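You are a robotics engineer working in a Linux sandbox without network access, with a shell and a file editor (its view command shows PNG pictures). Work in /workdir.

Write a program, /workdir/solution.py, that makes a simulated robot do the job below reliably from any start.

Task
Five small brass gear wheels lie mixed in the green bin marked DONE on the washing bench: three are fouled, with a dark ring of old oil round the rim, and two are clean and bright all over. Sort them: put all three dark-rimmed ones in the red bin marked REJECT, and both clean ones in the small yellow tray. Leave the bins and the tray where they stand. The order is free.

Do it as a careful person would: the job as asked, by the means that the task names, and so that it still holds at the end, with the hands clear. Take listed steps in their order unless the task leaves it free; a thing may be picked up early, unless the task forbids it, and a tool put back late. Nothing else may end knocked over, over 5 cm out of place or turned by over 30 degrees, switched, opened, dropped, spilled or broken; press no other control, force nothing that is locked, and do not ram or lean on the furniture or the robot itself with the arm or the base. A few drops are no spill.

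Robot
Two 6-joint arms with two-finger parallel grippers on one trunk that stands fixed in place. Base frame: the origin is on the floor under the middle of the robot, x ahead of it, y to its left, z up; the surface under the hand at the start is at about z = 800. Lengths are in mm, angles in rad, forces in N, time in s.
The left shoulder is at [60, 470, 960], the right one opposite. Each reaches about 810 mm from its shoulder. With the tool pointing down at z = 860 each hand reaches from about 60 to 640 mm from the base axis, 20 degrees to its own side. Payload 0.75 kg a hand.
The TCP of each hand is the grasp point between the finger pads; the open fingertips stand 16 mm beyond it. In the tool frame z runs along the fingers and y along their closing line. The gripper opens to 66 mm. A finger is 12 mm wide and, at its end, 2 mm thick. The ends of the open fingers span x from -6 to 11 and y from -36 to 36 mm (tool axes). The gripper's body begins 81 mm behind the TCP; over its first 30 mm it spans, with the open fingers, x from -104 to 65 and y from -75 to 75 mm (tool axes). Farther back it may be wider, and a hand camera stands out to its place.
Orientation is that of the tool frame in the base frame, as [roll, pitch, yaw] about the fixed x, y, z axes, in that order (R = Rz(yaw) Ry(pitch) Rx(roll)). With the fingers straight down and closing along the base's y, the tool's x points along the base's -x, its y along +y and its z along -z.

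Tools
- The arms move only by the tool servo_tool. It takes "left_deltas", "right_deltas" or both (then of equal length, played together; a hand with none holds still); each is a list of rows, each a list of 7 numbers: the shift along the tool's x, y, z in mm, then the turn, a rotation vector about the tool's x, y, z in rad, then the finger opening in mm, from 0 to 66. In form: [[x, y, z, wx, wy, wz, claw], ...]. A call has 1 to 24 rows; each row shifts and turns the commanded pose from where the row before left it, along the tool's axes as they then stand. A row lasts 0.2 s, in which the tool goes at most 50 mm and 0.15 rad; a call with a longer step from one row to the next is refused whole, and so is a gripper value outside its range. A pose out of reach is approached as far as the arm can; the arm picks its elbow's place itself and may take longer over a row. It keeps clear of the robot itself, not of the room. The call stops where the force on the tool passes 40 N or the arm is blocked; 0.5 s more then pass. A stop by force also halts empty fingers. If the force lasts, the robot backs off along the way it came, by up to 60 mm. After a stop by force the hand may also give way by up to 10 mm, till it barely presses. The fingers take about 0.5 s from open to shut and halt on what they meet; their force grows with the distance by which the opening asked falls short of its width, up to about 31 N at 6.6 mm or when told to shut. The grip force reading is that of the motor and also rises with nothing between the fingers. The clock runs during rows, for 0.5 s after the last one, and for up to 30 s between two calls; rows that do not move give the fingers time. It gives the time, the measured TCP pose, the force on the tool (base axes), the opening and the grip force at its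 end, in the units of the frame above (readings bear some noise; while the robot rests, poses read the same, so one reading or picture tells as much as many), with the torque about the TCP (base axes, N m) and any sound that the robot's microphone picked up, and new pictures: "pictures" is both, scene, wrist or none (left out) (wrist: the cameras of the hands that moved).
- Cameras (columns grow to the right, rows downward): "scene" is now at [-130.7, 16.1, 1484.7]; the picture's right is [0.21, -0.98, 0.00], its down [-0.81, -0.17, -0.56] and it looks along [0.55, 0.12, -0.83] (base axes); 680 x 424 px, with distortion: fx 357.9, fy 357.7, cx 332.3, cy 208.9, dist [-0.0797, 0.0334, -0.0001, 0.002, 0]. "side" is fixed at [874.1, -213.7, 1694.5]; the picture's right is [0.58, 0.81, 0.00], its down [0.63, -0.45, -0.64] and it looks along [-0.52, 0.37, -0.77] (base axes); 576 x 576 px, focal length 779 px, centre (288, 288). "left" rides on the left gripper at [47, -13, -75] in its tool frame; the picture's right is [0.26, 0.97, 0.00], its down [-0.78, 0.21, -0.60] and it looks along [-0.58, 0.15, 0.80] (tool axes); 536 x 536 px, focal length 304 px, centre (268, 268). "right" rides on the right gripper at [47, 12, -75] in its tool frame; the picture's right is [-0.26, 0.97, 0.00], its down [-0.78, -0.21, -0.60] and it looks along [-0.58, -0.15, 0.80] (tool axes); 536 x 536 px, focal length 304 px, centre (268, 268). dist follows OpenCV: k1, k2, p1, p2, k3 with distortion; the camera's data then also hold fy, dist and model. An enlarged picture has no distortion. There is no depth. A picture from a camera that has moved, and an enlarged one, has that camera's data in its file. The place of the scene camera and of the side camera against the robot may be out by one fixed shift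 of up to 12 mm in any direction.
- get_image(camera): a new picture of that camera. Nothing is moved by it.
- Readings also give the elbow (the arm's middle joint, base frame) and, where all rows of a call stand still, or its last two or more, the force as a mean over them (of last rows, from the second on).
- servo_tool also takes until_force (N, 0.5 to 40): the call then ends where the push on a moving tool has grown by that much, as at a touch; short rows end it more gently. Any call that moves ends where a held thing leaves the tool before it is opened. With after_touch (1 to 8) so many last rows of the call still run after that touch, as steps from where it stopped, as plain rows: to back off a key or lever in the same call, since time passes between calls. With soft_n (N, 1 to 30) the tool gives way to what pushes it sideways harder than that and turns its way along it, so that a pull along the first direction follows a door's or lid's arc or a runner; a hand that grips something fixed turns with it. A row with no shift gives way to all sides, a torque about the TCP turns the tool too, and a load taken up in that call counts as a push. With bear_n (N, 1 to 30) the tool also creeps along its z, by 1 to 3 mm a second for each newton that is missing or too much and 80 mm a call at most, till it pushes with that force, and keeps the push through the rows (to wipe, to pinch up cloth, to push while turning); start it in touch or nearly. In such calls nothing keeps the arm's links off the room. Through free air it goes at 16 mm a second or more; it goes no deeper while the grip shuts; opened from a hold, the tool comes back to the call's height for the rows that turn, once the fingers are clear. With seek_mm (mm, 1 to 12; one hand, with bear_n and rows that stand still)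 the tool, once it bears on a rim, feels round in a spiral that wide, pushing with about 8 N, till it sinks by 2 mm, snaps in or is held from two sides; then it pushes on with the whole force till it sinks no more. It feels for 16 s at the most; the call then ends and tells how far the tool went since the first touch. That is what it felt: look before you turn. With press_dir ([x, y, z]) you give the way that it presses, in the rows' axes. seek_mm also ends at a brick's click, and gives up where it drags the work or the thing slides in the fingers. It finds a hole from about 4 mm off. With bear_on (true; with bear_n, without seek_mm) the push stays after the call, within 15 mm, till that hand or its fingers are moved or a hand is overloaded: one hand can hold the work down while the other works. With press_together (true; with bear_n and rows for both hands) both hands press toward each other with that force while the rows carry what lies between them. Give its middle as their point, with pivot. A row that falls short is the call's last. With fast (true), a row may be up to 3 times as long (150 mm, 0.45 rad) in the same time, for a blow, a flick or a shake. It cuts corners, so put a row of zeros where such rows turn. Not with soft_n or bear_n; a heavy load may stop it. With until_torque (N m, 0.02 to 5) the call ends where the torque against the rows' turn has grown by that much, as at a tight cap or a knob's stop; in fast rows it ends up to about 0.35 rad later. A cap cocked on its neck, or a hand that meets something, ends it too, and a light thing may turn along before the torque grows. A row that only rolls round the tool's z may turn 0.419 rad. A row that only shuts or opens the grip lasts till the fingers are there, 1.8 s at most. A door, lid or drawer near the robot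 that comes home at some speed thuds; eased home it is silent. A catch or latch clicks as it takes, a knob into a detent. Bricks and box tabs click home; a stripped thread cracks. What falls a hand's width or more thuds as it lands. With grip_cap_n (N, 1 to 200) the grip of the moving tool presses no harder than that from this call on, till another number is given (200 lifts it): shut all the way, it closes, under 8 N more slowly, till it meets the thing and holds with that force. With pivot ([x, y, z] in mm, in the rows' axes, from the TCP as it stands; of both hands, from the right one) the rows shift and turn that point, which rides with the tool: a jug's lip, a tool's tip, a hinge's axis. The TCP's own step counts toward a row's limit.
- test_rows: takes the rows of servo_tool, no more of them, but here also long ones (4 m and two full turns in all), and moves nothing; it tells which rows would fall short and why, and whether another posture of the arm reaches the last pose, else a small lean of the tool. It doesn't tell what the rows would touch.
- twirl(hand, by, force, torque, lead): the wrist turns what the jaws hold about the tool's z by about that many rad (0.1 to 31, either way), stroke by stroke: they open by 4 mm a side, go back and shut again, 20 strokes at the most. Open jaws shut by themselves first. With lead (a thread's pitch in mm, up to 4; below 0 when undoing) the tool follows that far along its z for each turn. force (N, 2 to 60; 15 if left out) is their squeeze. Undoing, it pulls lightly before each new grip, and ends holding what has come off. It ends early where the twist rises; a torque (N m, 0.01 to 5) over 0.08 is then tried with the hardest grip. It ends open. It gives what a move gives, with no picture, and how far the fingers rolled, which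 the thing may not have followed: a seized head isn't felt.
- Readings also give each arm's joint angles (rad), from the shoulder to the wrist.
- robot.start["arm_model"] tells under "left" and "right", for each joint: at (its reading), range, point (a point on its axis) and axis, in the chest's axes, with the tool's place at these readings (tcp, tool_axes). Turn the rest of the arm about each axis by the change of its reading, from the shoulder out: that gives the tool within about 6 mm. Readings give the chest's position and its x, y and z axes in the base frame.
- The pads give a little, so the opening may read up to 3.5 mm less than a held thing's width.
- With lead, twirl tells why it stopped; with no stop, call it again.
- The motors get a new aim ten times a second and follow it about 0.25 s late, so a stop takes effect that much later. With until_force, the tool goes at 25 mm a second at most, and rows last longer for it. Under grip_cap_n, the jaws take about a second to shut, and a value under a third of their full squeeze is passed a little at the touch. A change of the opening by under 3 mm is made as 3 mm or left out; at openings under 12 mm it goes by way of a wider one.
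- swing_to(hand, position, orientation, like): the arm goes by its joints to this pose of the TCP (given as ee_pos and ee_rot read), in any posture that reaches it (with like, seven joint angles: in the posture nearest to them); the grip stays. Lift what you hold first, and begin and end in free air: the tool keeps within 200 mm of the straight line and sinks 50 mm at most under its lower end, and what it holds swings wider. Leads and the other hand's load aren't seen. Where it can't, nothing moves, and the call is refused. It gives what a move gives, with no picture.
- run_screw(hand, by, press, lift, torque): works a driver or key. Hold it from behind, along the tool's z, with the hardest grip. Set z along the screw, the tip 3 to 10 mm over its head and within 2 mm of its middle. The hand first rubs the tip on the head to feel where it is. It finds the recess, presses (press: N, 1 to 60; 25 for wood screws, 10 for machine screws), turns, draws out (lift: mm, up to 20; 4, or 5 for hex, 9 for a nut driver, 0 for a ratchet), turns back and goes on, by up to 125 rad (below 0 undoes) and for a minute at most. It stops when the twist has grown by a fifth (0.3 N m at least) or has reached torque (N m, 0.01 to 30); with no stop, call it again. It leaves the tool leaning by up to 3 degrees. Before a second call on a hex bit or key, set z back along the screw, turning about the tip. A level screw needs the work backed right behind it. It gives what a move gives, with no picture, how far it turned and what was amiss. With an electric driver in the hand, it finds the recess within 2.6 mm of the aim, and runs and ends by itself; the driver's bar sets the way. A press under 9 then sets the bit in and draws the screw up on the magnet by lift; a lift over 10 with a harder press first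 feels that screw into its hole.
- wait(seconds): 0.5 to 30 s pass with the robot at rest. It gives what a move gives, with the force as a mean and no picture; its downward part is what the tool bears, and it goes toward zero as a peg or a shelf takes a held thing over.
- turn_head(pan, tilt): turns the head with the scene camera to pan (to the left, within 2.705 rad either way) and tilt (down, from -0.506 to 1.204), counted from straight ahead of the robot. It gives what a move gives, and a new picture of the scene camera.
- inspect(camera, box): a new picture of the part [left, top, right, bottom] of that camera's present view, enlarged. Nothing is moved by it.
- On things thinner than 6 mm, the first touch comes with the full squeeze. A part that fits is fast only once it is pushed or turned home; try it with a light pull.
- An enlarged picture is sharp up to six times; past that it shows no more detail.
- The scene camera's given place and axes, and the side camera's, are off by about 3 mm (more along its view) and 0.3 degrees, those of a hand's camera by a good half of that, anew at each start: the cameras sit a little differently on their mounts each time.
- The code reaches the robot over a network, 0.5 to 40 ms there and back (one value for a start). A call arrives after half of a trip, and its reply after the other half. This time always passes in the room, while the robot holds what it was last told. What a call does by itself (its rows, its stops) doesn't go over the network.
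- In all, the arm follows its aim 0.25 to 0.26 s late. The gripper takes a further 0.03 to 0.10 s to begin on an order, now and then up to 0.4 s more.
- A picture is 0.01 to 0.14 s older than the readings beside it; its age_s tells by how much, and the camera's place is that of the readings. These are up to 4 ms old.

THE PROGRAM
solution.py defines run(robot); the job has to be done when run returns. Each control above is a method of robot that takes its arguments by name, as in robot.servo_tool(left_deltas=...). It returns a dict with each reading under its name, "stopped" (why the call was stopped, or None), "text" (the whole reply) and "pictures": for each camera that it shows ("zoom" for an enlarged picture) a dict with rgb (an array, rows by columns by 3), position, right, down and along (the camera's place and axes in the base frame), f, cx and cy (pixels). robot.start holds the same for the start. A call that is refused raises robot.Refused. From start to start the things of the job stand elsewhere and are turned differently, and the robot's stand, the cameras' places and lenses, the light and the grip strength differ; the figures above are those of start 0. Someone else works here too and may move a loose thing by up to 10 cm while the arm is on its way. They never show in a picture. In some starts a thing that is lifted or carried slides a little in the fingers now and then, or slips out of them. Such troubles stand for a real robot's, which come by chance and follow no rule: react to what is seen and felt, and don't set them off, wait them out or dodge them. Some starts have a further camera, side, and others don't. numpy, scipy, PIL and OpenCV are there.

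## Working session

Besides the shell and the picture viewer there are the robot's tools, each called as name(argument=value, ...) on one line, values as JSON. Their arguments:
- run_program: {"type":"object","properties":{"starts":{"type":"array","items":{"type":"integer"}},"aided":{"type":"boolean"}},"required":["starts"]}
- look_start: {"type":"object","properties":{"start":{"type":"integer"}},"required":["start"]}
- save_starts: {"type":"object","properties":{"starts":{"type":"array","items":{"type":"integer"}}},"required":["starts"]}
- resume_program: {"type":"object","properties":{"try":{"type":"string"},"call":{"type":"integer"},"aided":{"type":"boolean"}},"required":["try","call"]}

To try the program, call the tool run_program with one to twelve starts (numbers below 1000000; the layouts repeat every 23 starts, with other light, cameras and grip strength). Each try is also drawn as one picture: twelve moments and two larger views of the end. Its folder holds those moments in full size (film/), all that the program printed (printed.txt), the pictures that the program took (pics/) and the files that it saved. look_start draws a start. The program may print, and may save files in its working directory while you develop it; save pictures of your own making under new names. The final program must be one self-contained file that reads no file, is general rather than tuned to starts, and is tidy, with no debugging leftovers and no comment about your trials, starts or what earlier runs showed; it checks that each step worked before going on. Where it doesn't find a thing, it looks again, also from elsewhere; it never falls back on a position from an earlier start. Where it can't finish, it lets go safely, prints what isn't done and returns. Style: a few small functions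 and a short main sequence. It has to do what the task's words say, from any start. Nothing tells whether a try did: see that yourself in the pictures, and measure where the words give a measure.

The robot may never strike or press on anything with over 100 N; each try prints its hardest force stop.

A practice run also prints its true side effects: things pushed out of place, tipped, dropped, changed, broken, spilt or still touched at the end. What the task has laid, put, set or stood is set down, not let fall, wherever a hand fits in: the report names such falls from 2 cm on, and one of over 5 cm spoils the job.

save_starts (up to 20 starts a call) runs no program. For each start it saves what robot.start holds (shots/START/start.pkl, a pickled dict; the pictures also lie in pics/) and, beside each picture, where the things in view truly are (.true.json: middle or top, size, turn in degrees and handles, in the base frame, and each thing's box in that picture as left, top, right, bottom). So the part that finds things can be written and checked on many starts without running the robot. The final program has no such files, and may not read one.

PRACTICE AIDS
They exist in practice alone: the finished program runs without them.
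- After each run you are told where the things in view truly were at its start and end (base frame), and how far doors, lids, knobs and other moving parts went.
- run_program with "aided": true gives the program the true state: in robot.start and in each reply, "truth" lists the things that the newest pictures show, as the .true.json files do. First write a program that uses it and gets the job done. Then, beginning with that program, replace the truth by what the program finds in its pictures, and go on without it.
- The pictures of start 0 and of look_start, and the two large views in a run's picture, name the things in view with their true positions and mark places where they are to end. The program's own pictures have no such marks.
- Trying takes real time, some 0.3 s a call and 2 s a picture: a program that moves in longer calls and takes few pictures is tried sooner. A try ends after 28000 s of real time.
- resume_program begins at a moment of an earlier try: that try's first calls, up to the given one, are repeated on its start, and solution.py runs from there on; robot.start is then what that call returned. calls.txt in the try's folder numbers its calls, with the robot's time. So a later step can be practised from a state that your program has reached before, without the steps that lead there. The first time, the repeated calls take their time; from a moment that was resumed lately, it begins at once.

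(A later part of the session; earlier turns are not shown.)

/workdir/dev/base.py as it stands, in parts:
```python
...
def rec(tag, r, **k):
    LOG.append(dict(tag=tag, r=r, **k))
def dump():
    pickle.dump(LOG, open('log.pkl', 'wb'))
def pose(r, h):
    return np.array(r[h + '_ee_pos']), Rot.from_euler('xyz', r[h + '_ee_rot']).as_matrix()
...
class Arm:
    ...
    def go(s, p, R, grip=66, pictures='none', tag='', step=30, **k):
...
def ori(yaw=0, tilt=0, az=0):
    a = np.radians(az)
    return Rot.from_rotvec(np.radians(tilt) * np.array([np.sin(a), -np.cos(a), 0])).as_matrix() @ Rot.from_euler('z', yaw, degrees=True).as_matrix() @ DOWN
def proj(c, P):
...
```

```bash
cd /workdir; ls runs/003_start0 runs/003_start0/pics | head -40; cat runs/003_start0/printed.txt | cut -c1-400 | head -70; head -20 runs/003_start0/calls.txt | cut -c1-200
```

```text
runs/003_start0:
calls.txt
film
film.png
log.pkl
pics
printed.txt
solution.py

runs/003_start0/pics:
000_left.json
000_left.png
000_right.json
000_right.png
000_scene.json
000_scene.png
000_side.json
000_side.png
006_left.json
006_left.png
007_left.json
007_left.png
008_left.json
008_left.png
009_left.json
009_left.png
010_left.json
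010_left.png
012_left.json
012_left.png
013_left.json
013_left.png
014_left.json
014_left.png
015_left.json
015_left.png
016_left.json
016_left.png
017_left.json
017_left.png
['Refused', 'start']
still left t 0.8 cmd [ 315.6  275.1 1149.6] err [0. 0. 0.] rot err [0. 0. 0.] F [-2.0, 2.3, -4.3] w 65.9 0.1 None
still left t 1.5 cmd [ 315.6  275.1 1149.6] err [0.  0.  0.1] rot err [0. 0. 0.] F [-3.1, 3.1, -4.2] w 65.9 0.0 None
still left t 2.3 cmd [ 315.6  275.1 1149.6] err [0.  0.  0.1] rot err [0. 0. 0.] F [-2.5, 3.0, -5.2] w 65.9 0.1 None
t: 2.3
left_ee_pos: [315.6, 275.1, 1149.7]
left_ee_rot: [3.136, -0.007, 3.14]
left_contact_force: [-2.5, 3.0, -5.2]
left_mean force: [-2.83, 2.47, -4.37]
left_torque: [-0.23, -0.31, -0.06]
left_gripper_width: 65.9
left_grasp_force: 0.1
left_joint angles: [0.651, -0.079, 0.0, 1.36, 0.0, 1.869, 0.649]
left_elbow: [88.2, 448.0, 1264.1]
right_ee_pos: [288.7, -26.1, 1054.6]
right_ee_rot: [-3.13, -0.007, -3.141]
right_contact_force: [5.5, 9.3, 6.1]
right_mean force: [5.53, 10.07, 5.86]
right_torque: [-0.15, 0.17, 0.02]
right_gripper_width: 65.9
right_grasp_force: 0.1
right_joint angles: [1.094, 0.567, 0.0, 0.756, 0.002, 1.833, 1.093]
right_elbow: [157.0, -281.9, 1181.0]
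left joints allow a turn about the tool's z of: [3.665, -2.269]
chest position: [0.0, 0.0, 960.0]
chest axes: [[1.0, 0.0, 0.0], [0.0, 1.0, 0.0], [0.0, 0.0, 1.0]]
head pan, tilt: [0.209, 0.974]
['stopped', 'text', 't', 'left_ee_pos', 'left_ee_rot', 'left_contact_force', 'left_mean force', 'left_torque', 'left_gripper_width', 'left_grasp_force', 'left_joint angles', 'left_elbow', 'right_ee_pos', 'right_ee_rot', 'right_contact_force', 'right_mean force', 'right_torque', 'right_gripper_width', 'right_grasp_force', 'right_joint angles', 'right_elbow', "left joints allow a turn about the tool
park right t 5.4 cmd [ 300. -400. 1100.] err [ 2.1 -0.2 -3.2] rot err [ 0.7  0.4 -0.1] F [13.2, 4.3, 7.0] w 65.9 0.1 None
down left t 7.3 cmd [ 420.  131. 1050.] err [-0.5  1.   2.9] rot err [ 0.1 -0.  -0.1] F [-15.9, 15.1, -9.8] w 65.9 0.1 None
down left t 8.3 cmd [ 420.  131. 1000.] err [ 1.8 -1.4 -9.3] rot err [ 1.1  1.  -0.1] F [14.0, -13.2, 4.3] w 65.9 0.0 None
down left t 9.2 cmd [420. 131. 960.] err [ 1.1 -0.9 -7.6] rot err [ 0.9  0.8 -0.1] F [12.4, -10.8, 2.8] w 65.9 0.0 None
down left t 10.2 cmd [420. 131. 920.] err [ 1.5 -1.   4.4] rot err [-0.1 -0.2 -0.1] F [1.5, -1.8, 5.3] w 65.9 0.0 None
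down left t 10.9 cmd [420. 131. 890.] err [ 1.1 -0.8  7. ] rot err [-0.2 -0.3 -0.1] F [1.2, -1.9, 5.6] w 65.9 0.1 None
still left t 11.6 cmd [420. 131. 890.] err [ 1.1 -0.7  6.4] rot err [-0.2 -0.3 -0.1] F [1.1, -2.3, 6.0] w 65.9 0.0 None
still left t 12.4 cmd [420. 131. 890.] err [ 1.  -0.6  6.1] rot err [-0.2 -0.3 -0.1] F [1.4, -0.5, 5.5] w 65.9 0.1 None
down left t 13.3 cmd [405. 161. 860.] err [ -1.4   0.7 -12.3] rot err [1.2 1.3 0.1] F [12.7, -12.2, -3.6] w 49.9 0.1 None
up left t 14.3 cmd [405. 161. 920.] err [ -2.4   2.9 -16.2] rot err [ 1.3  1.3 -0. ] F [-0.8, -1.6, -8.2] w 49.9 0.1 None
fw left t 15.2 cmd [455. 131. 920.] err [-3.1  1.7  1.5] rot err [-0.1 -0.2 -0.1] F [-14.3, 12.0, -3.0] w 49.9 0.0 None
back left t 16.1 cmd [400. 131. 920.] err [  0.6   1.1 -14.6] rot err [ 1.4  1.3 -0.1] F [14.1, -13.4, -1.6] w 0.0 23.4 None
up left t 17.4 cmd [ 400.  131. 1000.] err [  0.1   0.6 -17.6] rot err [ 1.5  1.4 -0.1] F [1.0, -1.1, -8.1] w 0.0 22.9 None
shape left t 18.5 cmd [ 380.  200. 1000.] err [ 0.8 -1.9 -9.3] rot err [1.  1.2 0.3] F [12.9, -12.1, 2.4] w 65.8 0.0 None
shape left t 20.6 cmd [ 380.  200. 1000.] err [  1.   -0.6 -10.2] rot err [ 0.8  0.9 -0.5] F [12.9, -11.7, 3.4] w 65.8 0.0 None
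shape left t 22.6 cmd [ 380.  200. 1000.] err [ 0.9 -0.2 -9.9] rot err [ 0.9  0.9 -0.2] F [8.9, -6.2, -1.5] w 65.8 0.1 None
shape left t 24.6 cmd [ 380.  200. 1000.] err [ 1.2 -0.1 -9.7] rot err [ 0.9  0.8 -0.1] F [11.2, -8.0, 0.8] w 65.8 0.1 None
shape left t 31.1 cmd [ 380.  200. 1000.] err [ 0.5 -0.2 -8.4] rot err [0.8 0.9 0.2] F [9.4, -7.3, 0.7] w 65.8 0.0 None
shape left t 33.1 cmd [ 380.  200. 1000.] err [ 0.6  0.3 -8.1] rot err [0.9 0.8 0.5] F [-2.5, 1.3, -5.8] w 65.8 0.1 None
park left t 36.5 cmd [ 250.  400. 1150.] err [ 1.2  0.9 -5.9] rot err [-0.1  0.7 -0.7] F [2.4, -1.8, -7.5] w 65.8 0.1 None
park left t 37.4 cmd [ 250.  400. 1150.] err [ 0.9  1.9 -5.3] rot err [-0.1  0.6 -0.5] F [3.0, -2.6, -4.8] w 65.8 0.1 None
7.52 times; it has an f, cx and cy of its own ['stopped', 'text', '7.52 times; it has an f, cx and cy of its own', 'truth', 'pictures']
{'stopped': None, 'text': 'left hand would fall short: row 1 (row 1: joint 5 at its end (1 is at the shoulder); short by 332.0 mm and 0.0 rad; no clear posture reaches the last pose from here)', 'left hand would fall short': 'row 1 (row 1: joint 5 at its end (1 is at the shoulder); short by 332.0 mm and 0.0 rad; no clear posture reaches the last pose from here)', 'truth': [{'name': 'oily pinion', 
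1 0.8 s servo_tool
2 1.5 s servo_tool
3 2.3 s servo_tool
4 5.4 s servo_tool
5 7.3 s servo_tool
6 8.3 s servo_tool
7 9.2 s servo_tool
8 10.2 s servo_tool
9 10.9 s servo_tool
10 11.6 s servo_tool
11 12.4 s servo_tool
12 13.3 s servo_tool
13 14.3 s servo_tool
14 15.2 s servo_tool
15 16.1 s servo_tool
16 17.4 s servo_tool
17 18.5 s servo_tool
18 18.6 s inspect
19 18.6 s inspect
20 20.6 s servo_tool
```

```bash
cd /workdir; cat > dev/mont.py <<'E'
import cv2,numpy as np
def mont(ims,cols,path,size=None):
    if size: ims=[cv2.resize(i,size,interpolation=cv2.INTER_AREA) for i in ims]
    h=max(i.shape[0] for i in ims); w=max(i.shape[1] for i in ims)
    rows=(len(ims)+cols-1)//cols
    M=np.zeros((rows*h,cols*w,3),np.uint8)
    for k,i in enumerate(ims):
        M[k//cols*h:k//cols*h+i.shape[0],k%cols*w:k%cols*w+i.shape[1]]=i
    cv2.imwrite(path,M[:,:,::-1])
E
python3 - <<'E'
import pickle,sys
sys.path.insert(0,'dev')
from mont import *
L=pickle.load(open('runs/003_start0/log.pkl','rb'))
w=[e['r']['pictures']['left']['rgb'] for e in L if 'left' in e['r'].get('pictures',{})]
print(len(w)); mont([w[i] for i in (1,2,3,4,5,8,9,10,11,12,14,15)],4,'pics/a.png',(450,450))
z=[e['r']['pictures']['zoom']['rgb'] for e in L if e['tag']=='zoom']
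print([i.shape for i in z]); mont(z,4,'pics/b.png',(480,480))
z=[e['r']['pictures']['zoom']['rgb'] for e in L if e['tag']=='zoombin']
print([i.shape for i in z]); mont(z,4,'pics/c.png',(480,480))
print({k:v for k,v in [e for e in L if e['tag']=='zoombin'][-1]['r']['pictures']['zoom'].items() if k!='rgb'})
E
```

```text
19
[(576, 576, 3), (423, 680, 3), (576, 576, 3), (423, 680, 3), (576, 576, 3), (423, 680, 3), (576, 576, 3), (423, 680, 3), (576, 576, 3), (423, 680, 3), (576, 576, 3), (423, 680, 3)]
[(576, 576, 3), (576, 576, 3), (576, 576, 3), (576, 576, 3), (423, 680, 3), (423, 680, 3), (423, 680, 3), (423, 680, 3)]
{'position': array([-130.7,   16.1, 1484.7]), 'right': array([ 0.2073, -0.9783,  0.    ]), 'down': array([-0.8095, -0.1716, -0.5615]), 'along': array([ 0.5493,  0.1164, -0.8275]), 'f': 2690.3, 'cx': 316.2, 'cy': 565.7, 'age_s': 0.033}
```

View /workdir/pics/a.png

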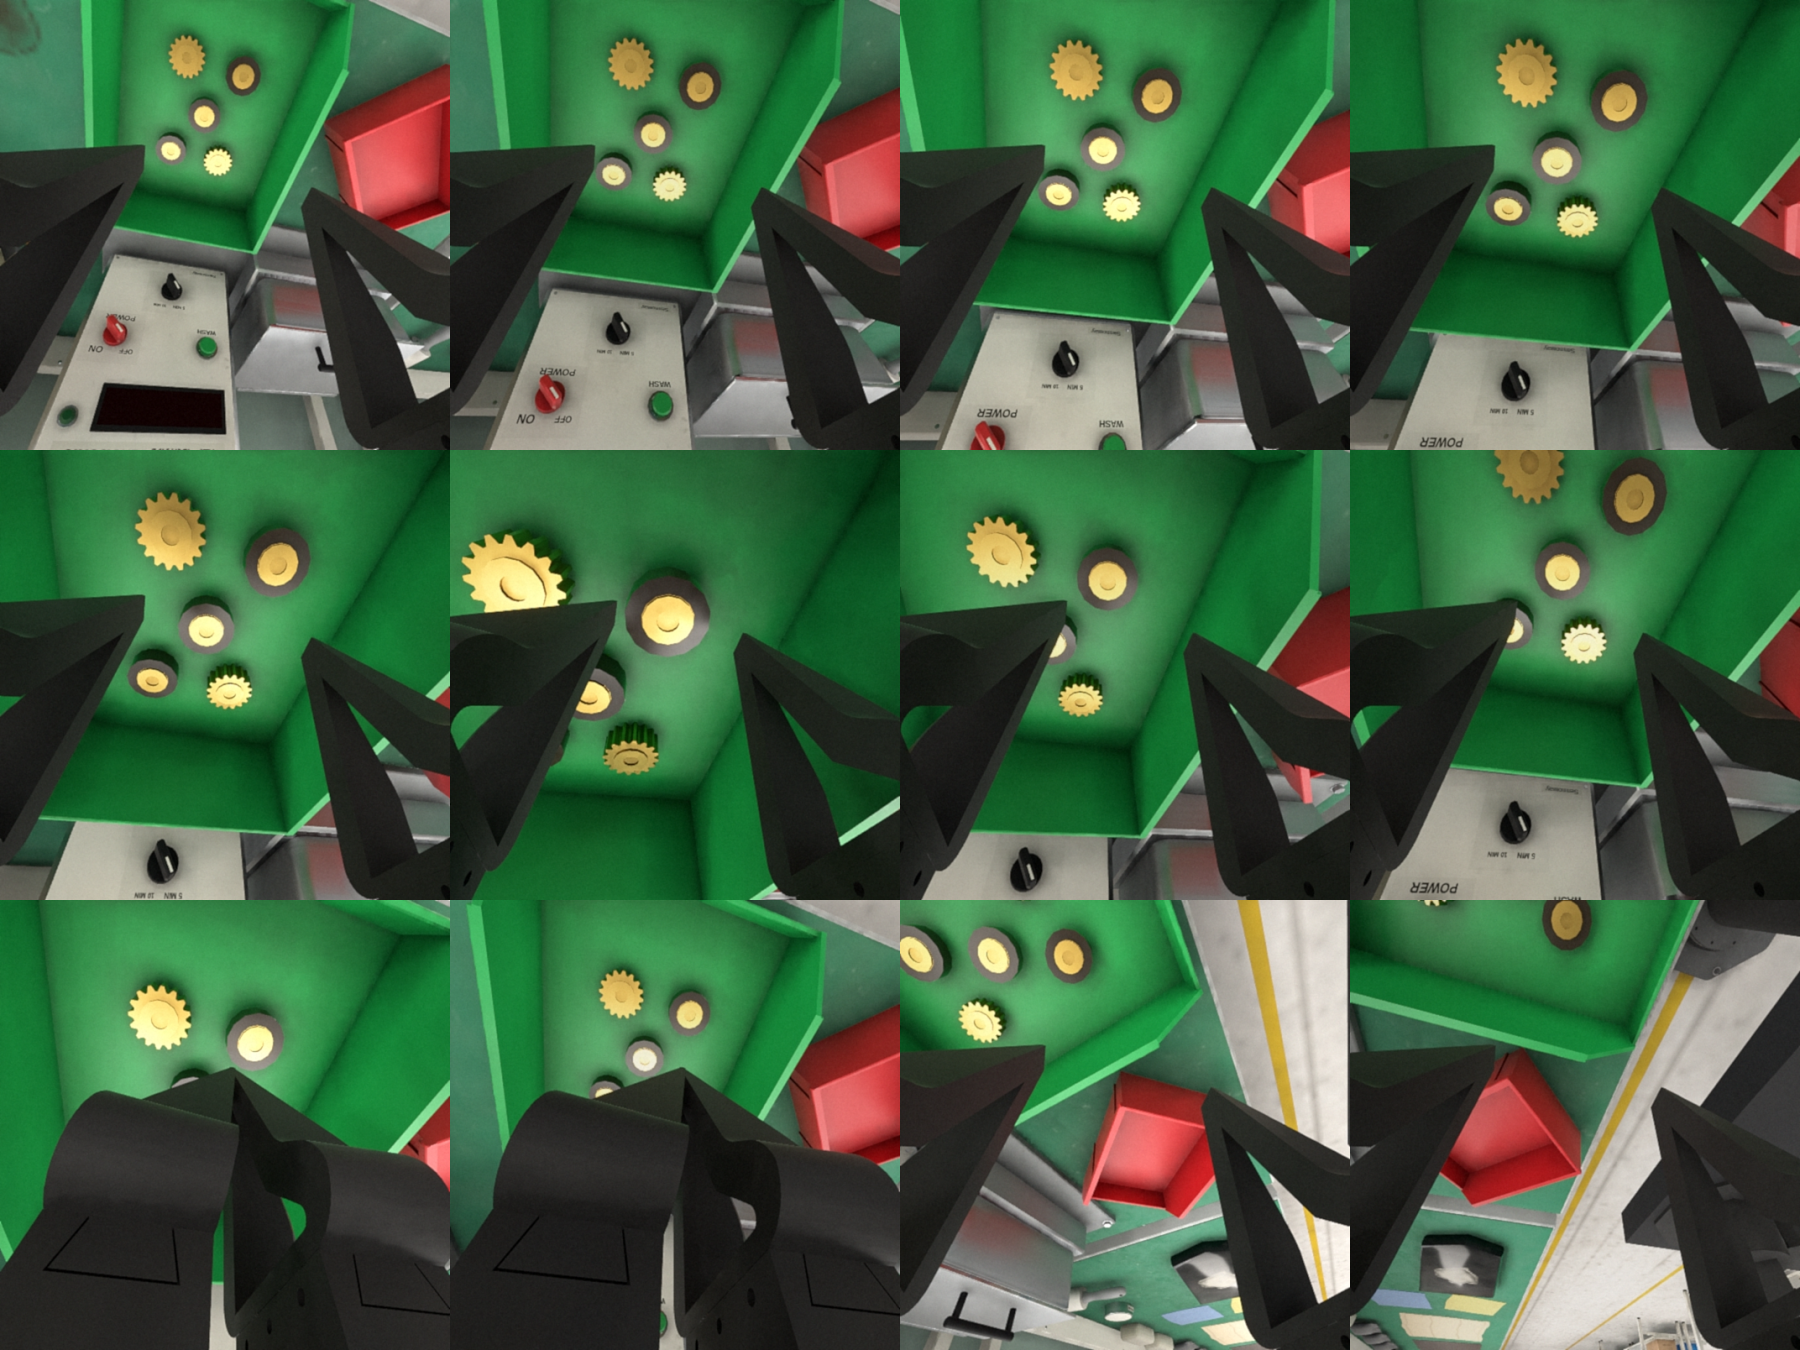

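View /workdir/pics/b.png

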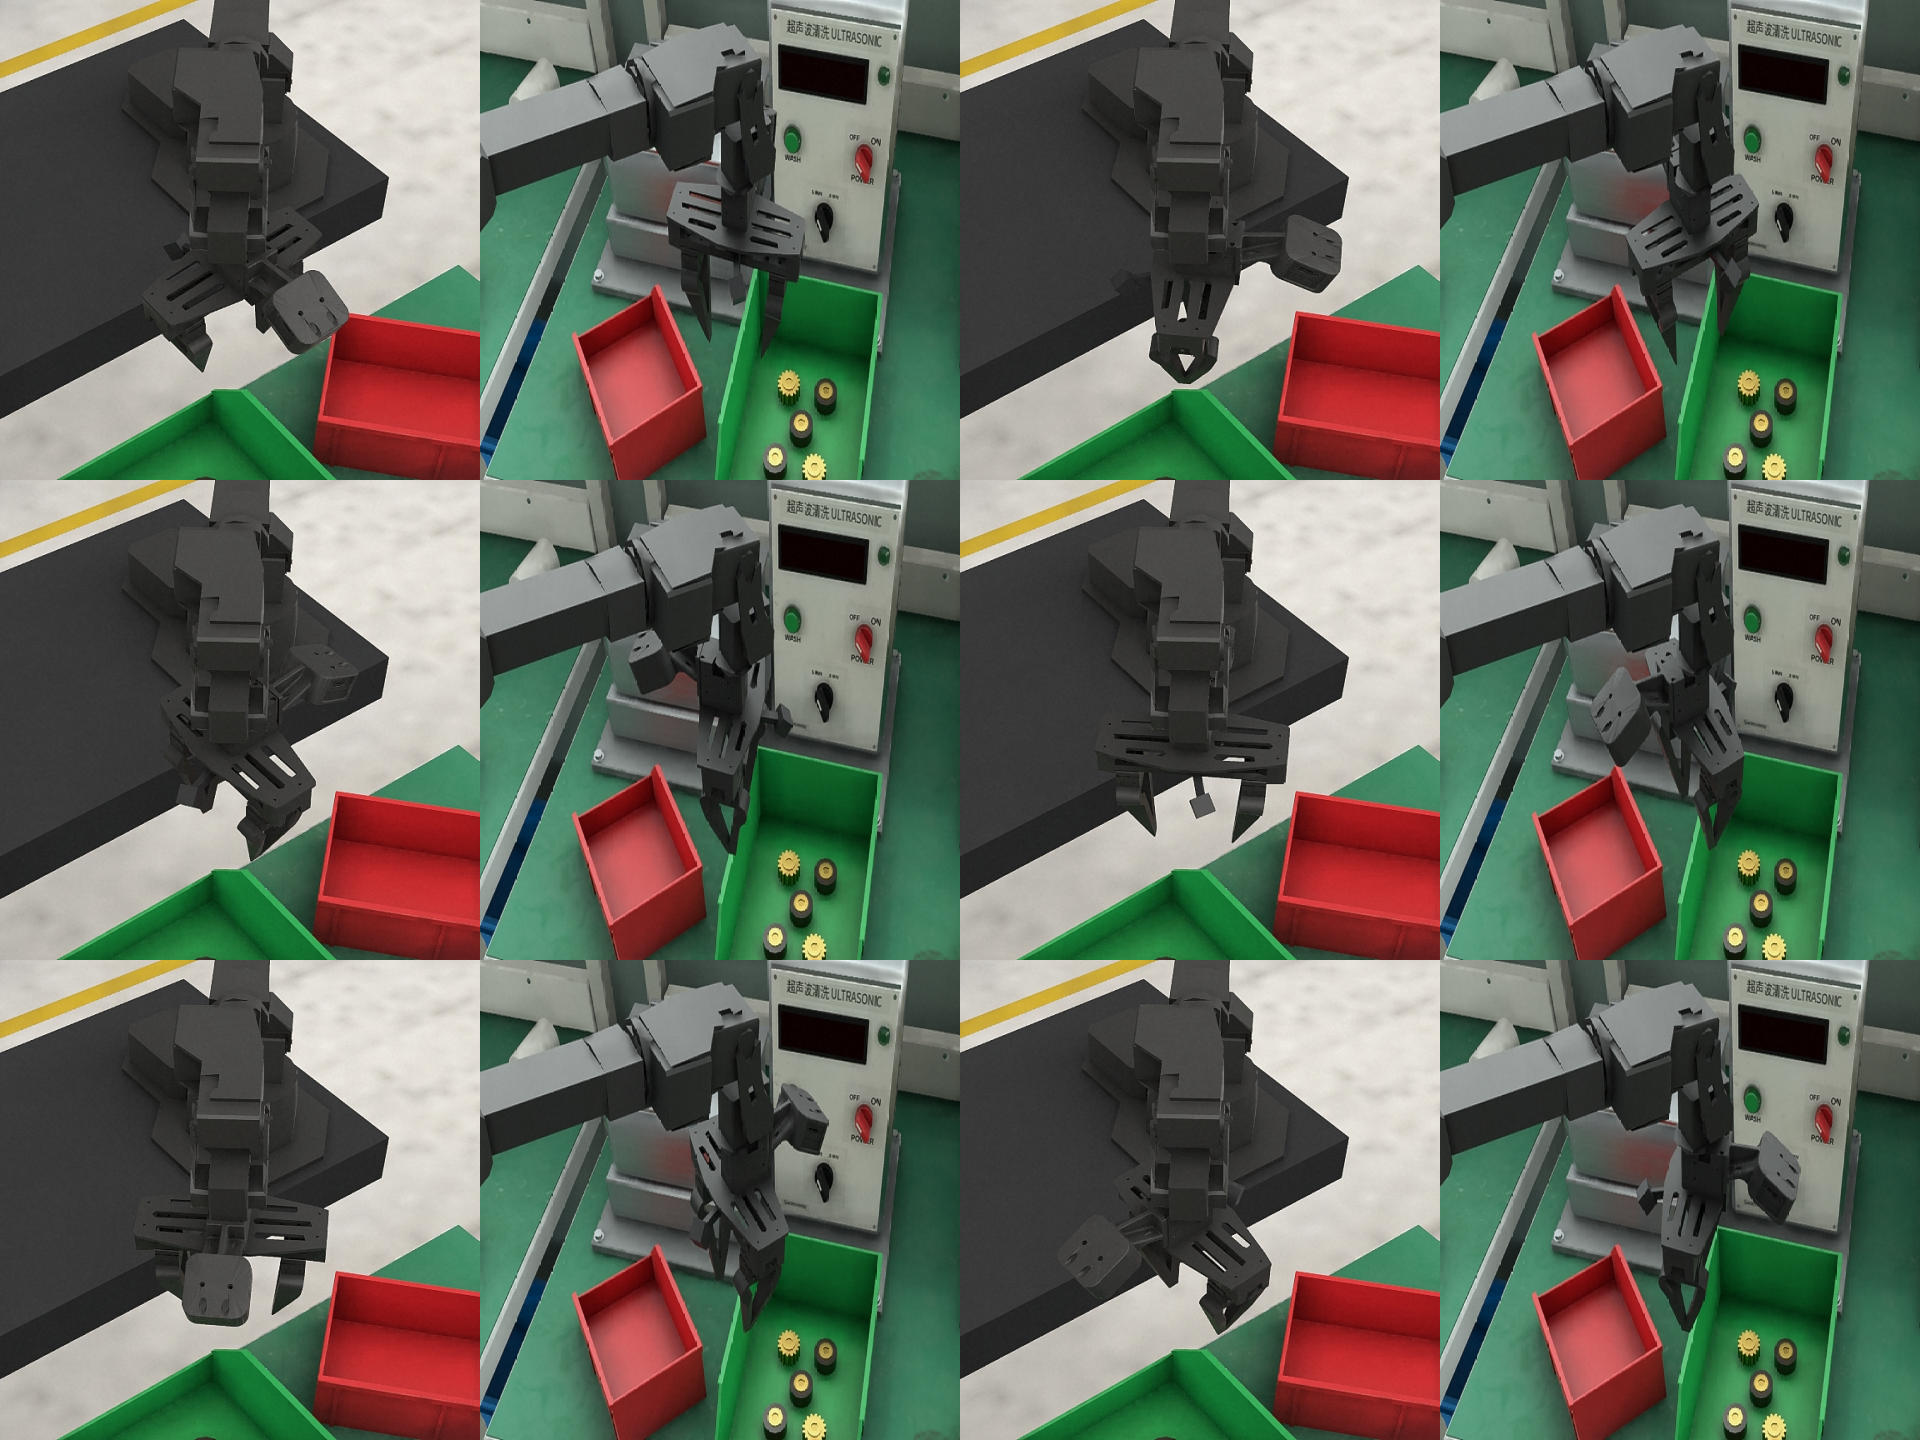

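View /workdir/pics/c.png

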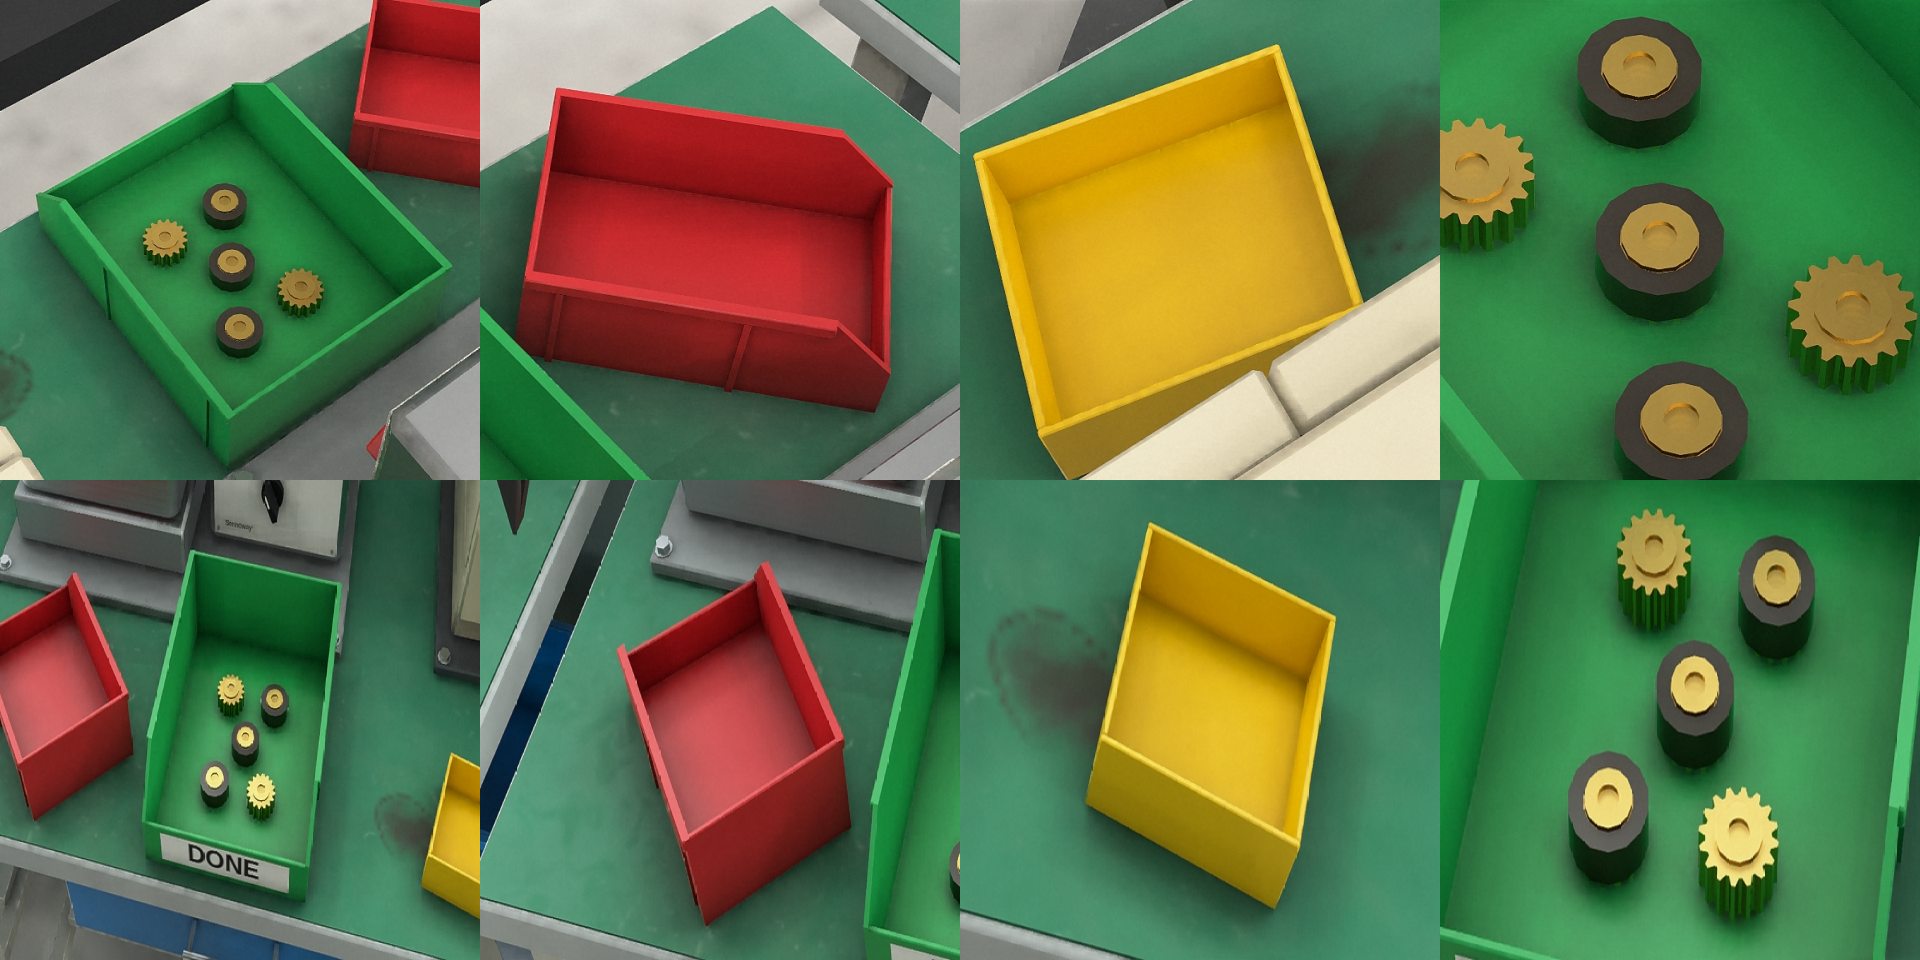

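```bash
cd /workdir; cat > dev/kin.py <<'E'
import numpy as np, pickle
from scipy.spatial.transform import Rotation as Rot
from scipy.optimize import least_squares
def fk(m,q):
    p=np.array(m['tcp'],float); R=np.array(m['tool_axes'],float).T
    for i in range(6,-1,-1):
        if i==2: continue
        a=np.array(m['axis'][i]); a/=np.linalg.norm(a); o=np.array(m['point'][i])
        T=Rot.from_rotvec(a*(q[i]-m['at'][i])).as_matrix()
        p=o+T@(p-o); R=T@R
    return p+[0,0,960],R
def ik(m,p,R,q0):
    def f(q):
        a,B=fk(m,q); return np.r_[a-p,200*Rot.from_matrix(B@R.T).as_rotvec(),q[2]]
    return least_squares(f,q0).x
E
python3 - <<'E'
import sys; sys.path.insert(0,'dev')
from kin import *
from base import pose
np.set_printoptions(precision=1,suppress=True,linewidth=200)
L=pickle.load(open('runs/003_start0/log.pkl','rb'))
m=L[0]['r']['arm_model']['left']
print(fk(m,np.zeros(7)), fk(L[0]['r']['arm_model']['right'],np.zeros(7)))
prev=None
for e in L:
    if e.get('h')!='left': continue
    q=np.array(e['r']['left_joint angles']); p,R=pose(e['r'],'left')
    a,B=fk(m,q)
    qc=ik(m,e['p'],e['R'],q)
    if prev is None: prev=qc
    print(e['tag'].ljust(6),e['p'],'fkerr',a-p,'dq_cmd',1000*(qc-prev)[[0,1,3,4,5,6]],'err',1000*(q-qc)[[0,1,3,4,5,6]], 'q',np.round(q[[1,3,5]]*100))
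    prev=qc
E
```

```text
(array([ 119.5,  470. , 1759.7]), array([[ 1.,  0., -0.],
       [-0.,  1.,  0.],
       [ 0., -0.,  1.]])) (array([ 119.4, -469.9, 1759.8]), array([[ 1., -0., -0.],
       [ 0.,  1., -0.],
       [ 0.,  0.,  1.]]))
still  [ 315.6  275.1 1149.6] fkerr [ 0.1  0.1 -0.1] dq_cmd [0. 0. 0. 0. 0. 0.] err [-0.4 -0.4  0.9 -0.3 -0.8 -0.1] q [ -8. 136. 187.]
still  [ 315.6  275.1 1149.6] fkerr [ 0.1  0.1 -0.2] dq_cmd [0. 0. 0. 0. 0. 0.] err [-0.4 -0.4  0.9 -0.3 -0.8 -0.1] q [ -8. 136. 187.]
still  [ 315.6  275.1 1149.6] fkerr [0.2 0.1 0.1] dq_cmd [ 0. -0.  0.  0.  0.  0.] err [-0.4 -0.4 -0.1 -0.3 -0.8 -0.1] q [ -8. 136. 187.]
down   [ 420.  131. 1050.] fkerr [-0.2 -0.8  0.1] dq_cmd [ 103.8  597.1 -504.7    0.3 -101.4  105.4] err [ 0.8 -0.5 -9.4 -0.6  9.6 -2.6] q [ 52.  85. 178.]
down   [ 420.  131. 1000.] fkerr [-0.3 -0.4  0.5] dq_cmd [  -0.   -24.7  208.8   -0.  -184.2   -0.1] err [  0.8  31.2 -22.3  -0.6  15.8  -0.5] q [ 52. 104. 160.]
down   [420. 131. 960.] fkerr [-0.7  0.1  0.1] dq_cmd [  -0.     8.4  119.7    0.  -128.1   -0.1] err [  0.8  24.7 -16.   -0.6  13.9  -0.4] q [ 53. 117. 147.]
down   [420. 131. 920.] fkerr [-0.6 -0.3 -0.1] dq_cmd [  -0.    26.4   91.2    0.  -117.6   -0.1] err [  0.8   0.3 -15.2  -0.6  12.5  -0.3] q [ 53. 126. 135.]
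down   [420. 131. 890.] fkerr [-0.7 -0.   0.1] dq_cmd [ -0.   29.7  52.9   0.  -82.7  -0.1] err [  0.8  -8.4 -10.1  -0.6  13.2  -0.3] q [ 55. 132. 127.]
still  [420. 131. 890.] fkerr [-0.7 -0.1 -0.6] dq_cmd [ 0.  0. -0. -0.  0.  0.] err [ 0.8 -6.4 -9.1 -0.6 11.2 -0.3] q [ 55. 132. 127.]
still  [420. 131. 890.] fkerr [-0.3 -0.5 -0.3] dq_cmd [-0. -0.  0.  0. -0. -0.] err [ 0.8 -6.4 -9.1 -0.6  9.2 -0.3] q [ 55. 132. 126.]
down   [405. 161. 860.] fkerr [-0.1  0.3 -0.3] dq_cmd [ -25.   -60.5  213.1    0.  -152.6  -25.1] err [  0.8  33.1 -10.2  -0.7   8.8   1.8] q [ 53. 153. 111.]
up     [405. 161. 920.] fkerr [-0.5 -0.1  0.1] dq_cmd [  0.  -76.7 -88.   -0.1 164.7   0.1] err [-0.2 25.8 14.8 -0.6 -7.9  0.7] q [ 45. 147. 126.]
fw     [455. 131. 920.] fkerr [0.1 0.4 0.3] dq_cmd [ -21.1  207.1 -350.1   -0.   143.1  -21. ] err [  0.9 -19.3  28.   -0.6 -13.    0.7] q [ 61. 113. 140.]
back   [400. 131. 920.] fkerr [-0.1  0.3 -0.1] dq_cmd [  74.7 -150.2  256.8    0.1 -106.7   74.6] err [-1.7 34.8 -6.9 -2.6  4.8 -2.8] q [ 51. 135. 131.]
up     [ 400.  131. 1000.] fkerr [-0.2  0.   0.4] dq_cmd [   0.   -43.5 -199.4   -0.   242.9    0.2] err [ 0.3 29.4 10.5 -2.6 -4.2 -1. ] q [ 46. 117. 154.]
shape  [ 380.  200. 1000.] fkerr [-0.   0.1 -0.5] dq_cmd [ -83.1 -221.6  334.    -0.  -112.4  -83.1] err [ 1.4 30.  -9.5  1.4  8.2  5.1] q [ 24. 148. 144.]
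shape  [ 380.  200. 1000.] fkerr [ 0.5 -0.2  0.3] dq_cmd [ -0.1  -0.2   0.3   0.3  -0.6 785.3] err [ -0.6  24.1  -0.8  -0.8  -3.2 -10.2] q [ 24. 149. 143.]
shape  [ 380.  200. 1000.] fkerr [-0.1  0.1 -0.2] dq_cmd [  0.   -0.2   0.3  -0.2  -0.7 785.5] err [-0.6 23.3  1.  -0.7 -0.5 -3.6] q [ 24. 150. 143.]
shape  [ 380.  200. 1000.] fkerr [ 0.1 -0.  -0.4] dq_cmd [  0.1  -0.1   0.1  -0.6  -0.3 785.6] err [-0.8 23.4  0.9 -2.1 -2.2 -2.2] q [ 24. 150. 143.]
shape  [ 380.  200. 1000.] fkerr [-0.1  0.3  0. ] dq_cmd [    0.      0.5    -0.7    -0.1     1.8 -3141.6] err [-0.8 18.9  1.6  0.  -0.   3.3] q [ 23. 150. 144.]
shape  [ 380.  200. 1000.] fkerr [ 0.1  0.2 -0.3] dq_cmd [   0.1   -0.1    0.1   -0.6   -0.3 -785.2] err [-0.9 19.   1.5 -2.4  0.3  8.5] q [ 23. 150. 144.]
park   [ 250.  400. 1150.] fkerr [ 0.   0.5 -0.3] dq_cmd [-348.1 -680.1  220.9    0.9  459.4 1222.7] err [-12.7   3.1  19.6   4.7 -11.1 -22.2] q [-46. 174. 188.]
park   [ 250.  400. 1150.] fkerr [-0.1 -0.1  0.1] dq_cmd [ 0.  0. -0. -0. -0. -0.] err [-15.7   1.1  17.6   6.7  -9.1 -22.2] q [-47. 173. 188.]
```

```bash
cd /workdir; python3 - <<'E'
import sys,pickle; sys.path.insert(0,'dev')
from mont import *
from base import proj
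L=pickle.load(open('runs/003_start0/log.pkl','rb'))
Z=[e['r']['pictures']['zoom'] for e in L if e['tag']=='zoombin']
def verts(x,y,a,w,l,h,hf,c):
    a=np.radians(a); R=np.array([[np.cos(a),-np.sin(a)],[np.sin(a),np.cos(a)]])
    prof=[(l/2,0),(l/2,h),(-l/2+c,h),(-l/2,hf),(-l/2,0)]
    V=np.array([[s*w/2,v,z] for s in(-1,1) for v,z in prof],float)
    V[:,:2]=V[:,:2]@R.T+[x,y]; V[:,2]+=800
    return V
E=[(i,(i+1)%5) for i in range(5)]+[(5+i,5+(i+1)%5) for i in range(5)]+[(0,5),(1,6),(3,8),(4,9)]
ims=[]
for i in (0,1,4,5):
    c=Z[i]; k=1.6
    im=cv2.resize(c['rgb'],None,fx=k,fy=k,interpolation=cv2.INTER_CUBIC)
    for V in (verts(455,131,-90,200,260,90,45,45),verts(452,396,132,140,200,70,35,35),verts(411,-170,-13,110,110,40,40,1)):
        p=proj(c,V)*k
        for a,b in E: cv2.line(im,tuple((p[a]*16).astype(int).tolist()),tuple((p[b]*16).astype(int).tolist()),(255,255,255),1,cv2.LINE_AA,4)
    ims.append(im)
mont(ims,2,'pics/a.png')
E
```

```text
(no output)
```

View /workdir/pics/a.png

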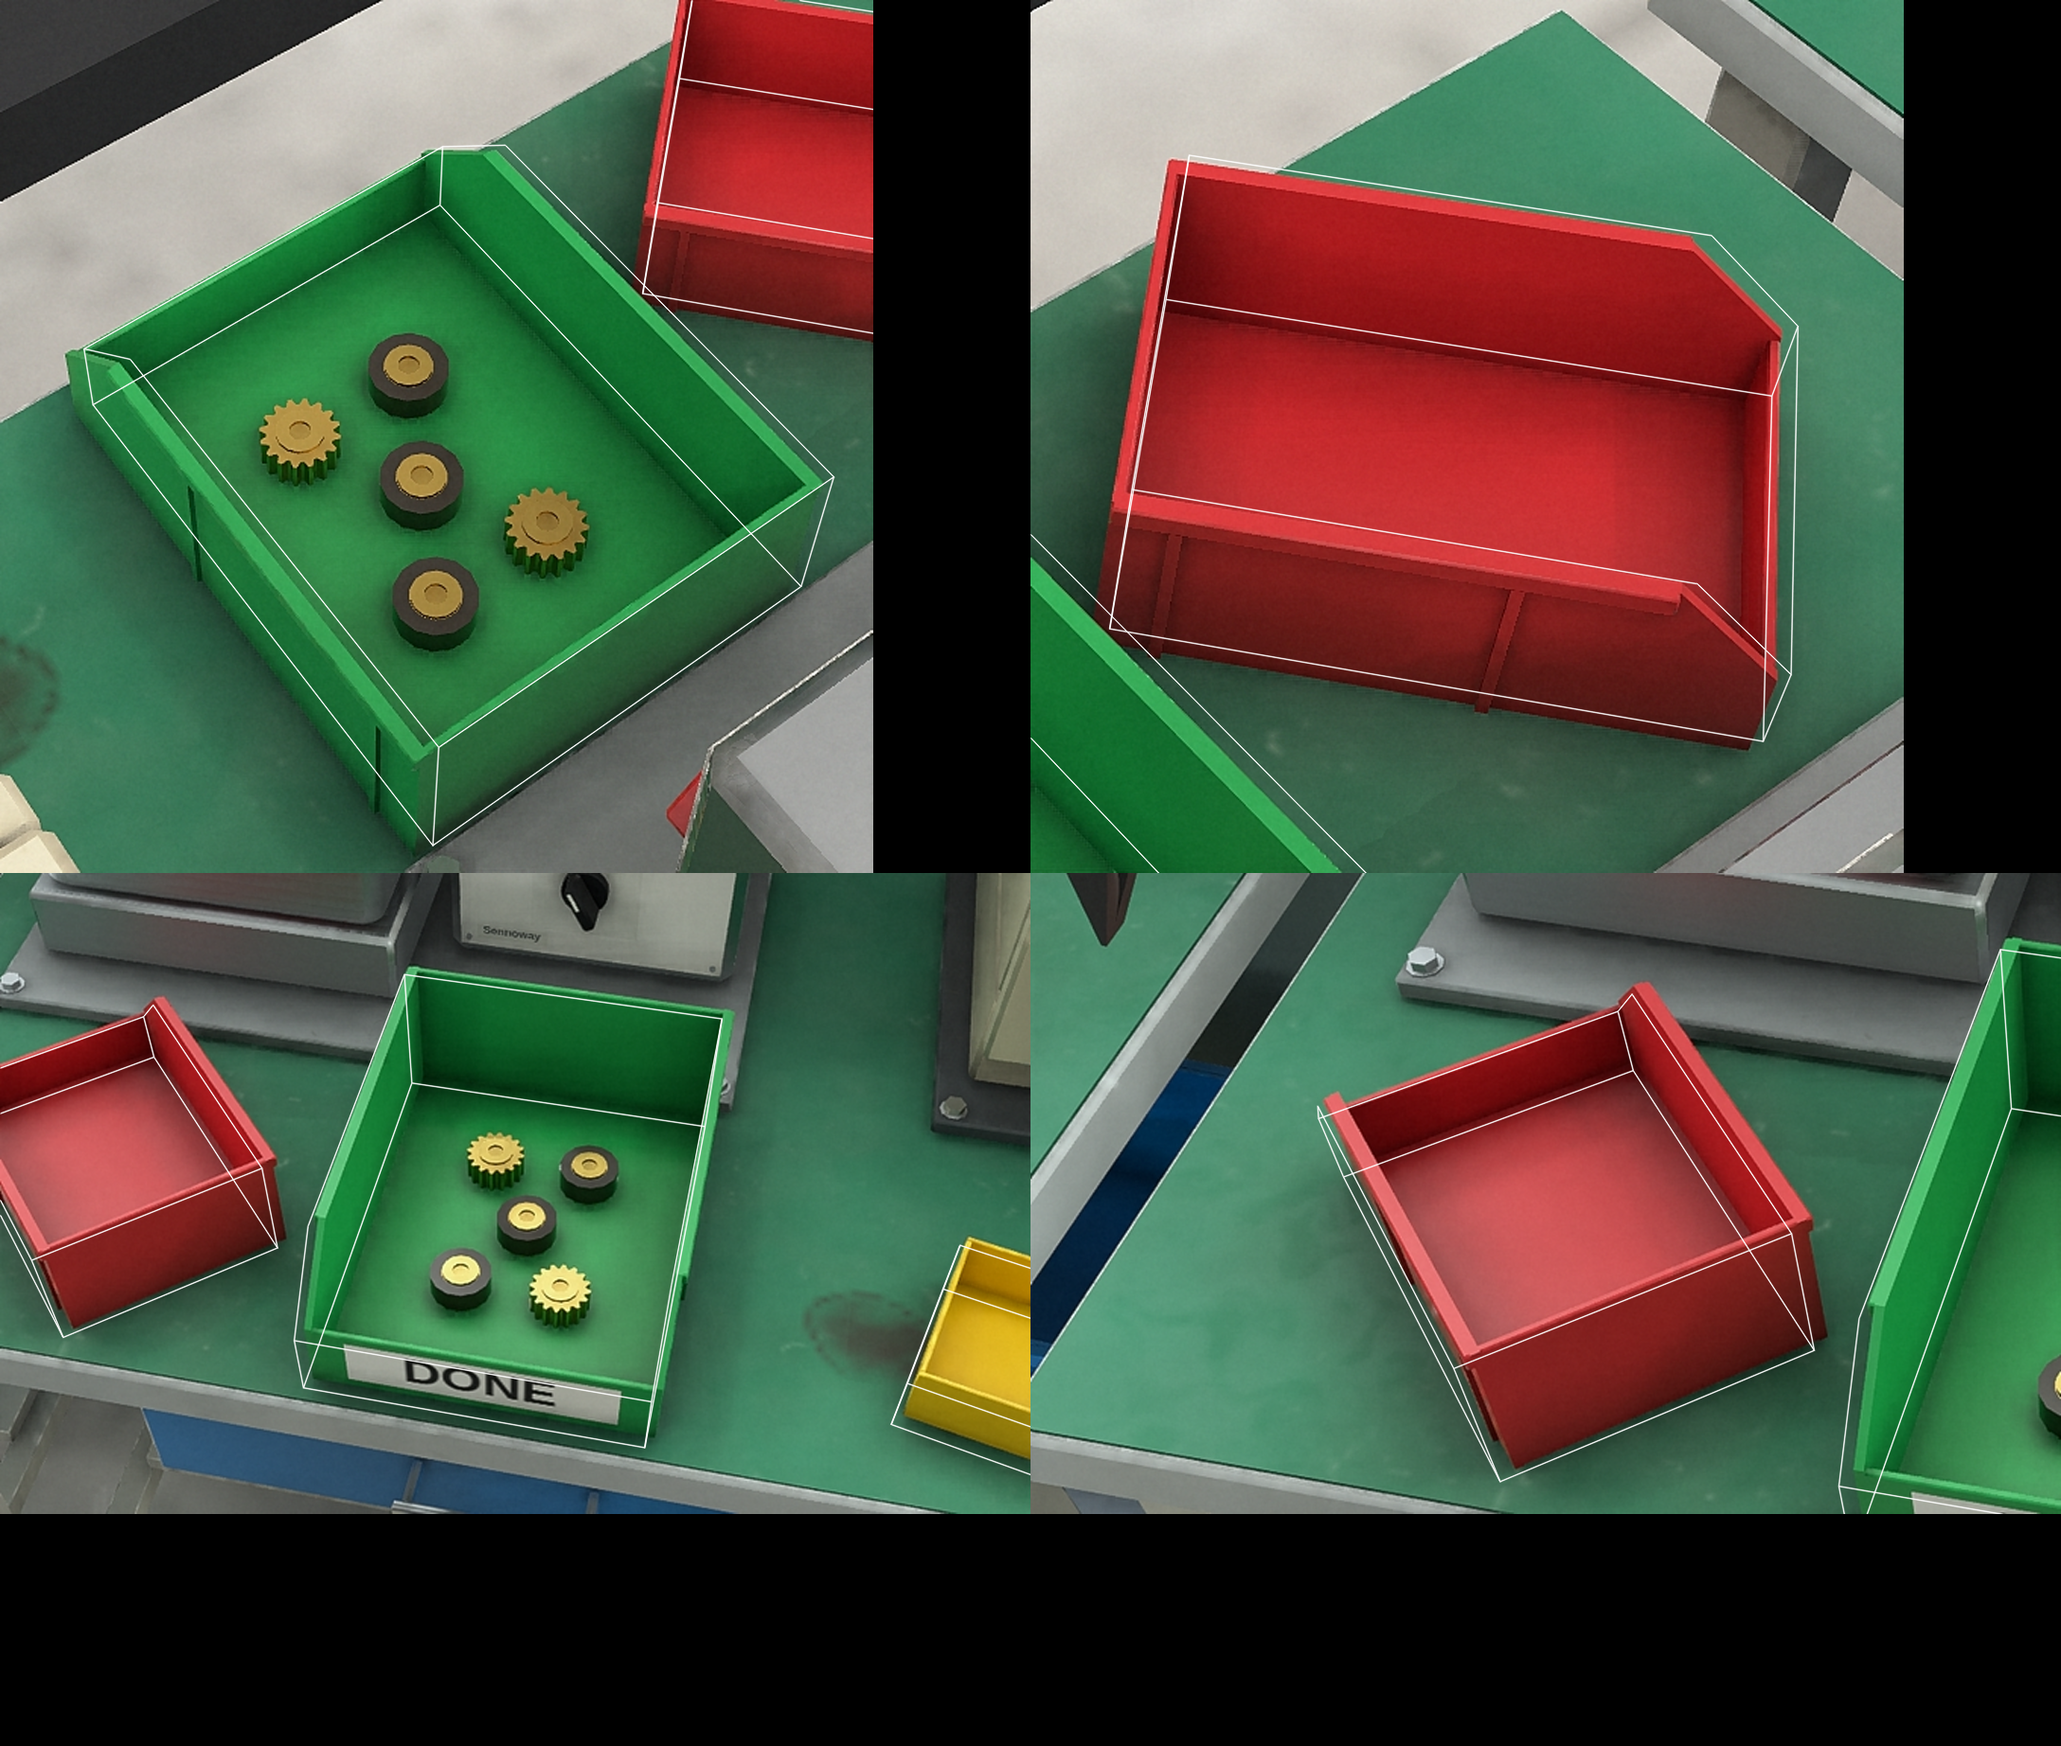

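```bash
cd /workdir; cat > dev/e2.py <<'E'
def run(robot):
    rec('start', robot.start)
    T = robot.start['truth']
    G = [t for t in T if t['name'] == 'parts bin' and t['size'][0] == 200][0]['centre']
    gears = sorted([t['centre'] for t in T if 'pinion' in t['name']])
    A = {h: Arm(robot, h) for h in ('left', 'right')}
    h, o, sg = ('left', 'right', 1) if G[1] > 0 else ('right', 'left', -1)
    A[o].go([300, -sg * 450, 1100], ori(), tag='park')
    a = A[h]
    if abs(G[1] - 131) < 1:
        c = robot.start['pictures']['scene']
        p = np.array([330, 150, 1030.])
        v = p + [0, 0, 60] - c['position']; v /= np.linalg.norm(v)
        z = np.array([0, 0, -1.]); z -= v * (v @ z); z /= np.linalg.norm(z)
        z = np.cross(v, [0, 0, 1.]); z /= np.linalg.norm(z)
        for ax in (v, np.cross(z, v)):
            x = -ax
            R = np.stack([x, np.cross(z, x), z], 1)
            for grip in (66, 36):
                a.go(p, R, grip, tag='shape')
                r = a.go(p, R, grip, tag='shape')
                u, w = proj(c, p - 70 * z); d = 170 * c['f'] / np.linalg.norm(p - c['position'])
                rec('zoom', robot.inspect(camera='scene', box=[int(u - d), int(max(0, w - d * .62)), int(u + d), int(w + d * .62)]), pose=pose(r, h))
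        a.go([330, 150, 1050], ori(), tag='shape')
    S = np.array([60, sg * 470.])
    for g, yaw, tilt in ((gears[2], 0, 0), (gears[0], 60 * sg, 10), (gears[4], -60 * sg, 20), (gears[3], -150 * sg, 15)):
        g = np.array(g)
        az = np.degrees(np.arctan2(*(g[:2] - S)[::-1]))
        R = ori(yaw, tilt, az)
        a.go(np.r_[a.p[:2], 990], a.R, 52, tag='lift')
        for d in (170, 110, 60):
            a.go(g + [0, 0, d] - [d * .15, 0, 0], R, 52, 'wrist', 'view')
    a.go(np.r_[a.p[:2], 990], a.R, 52, tag='lift')
    dump()
E
cat dev/base.py dev/e2.py > solution.py
```

```text
(no output)
```

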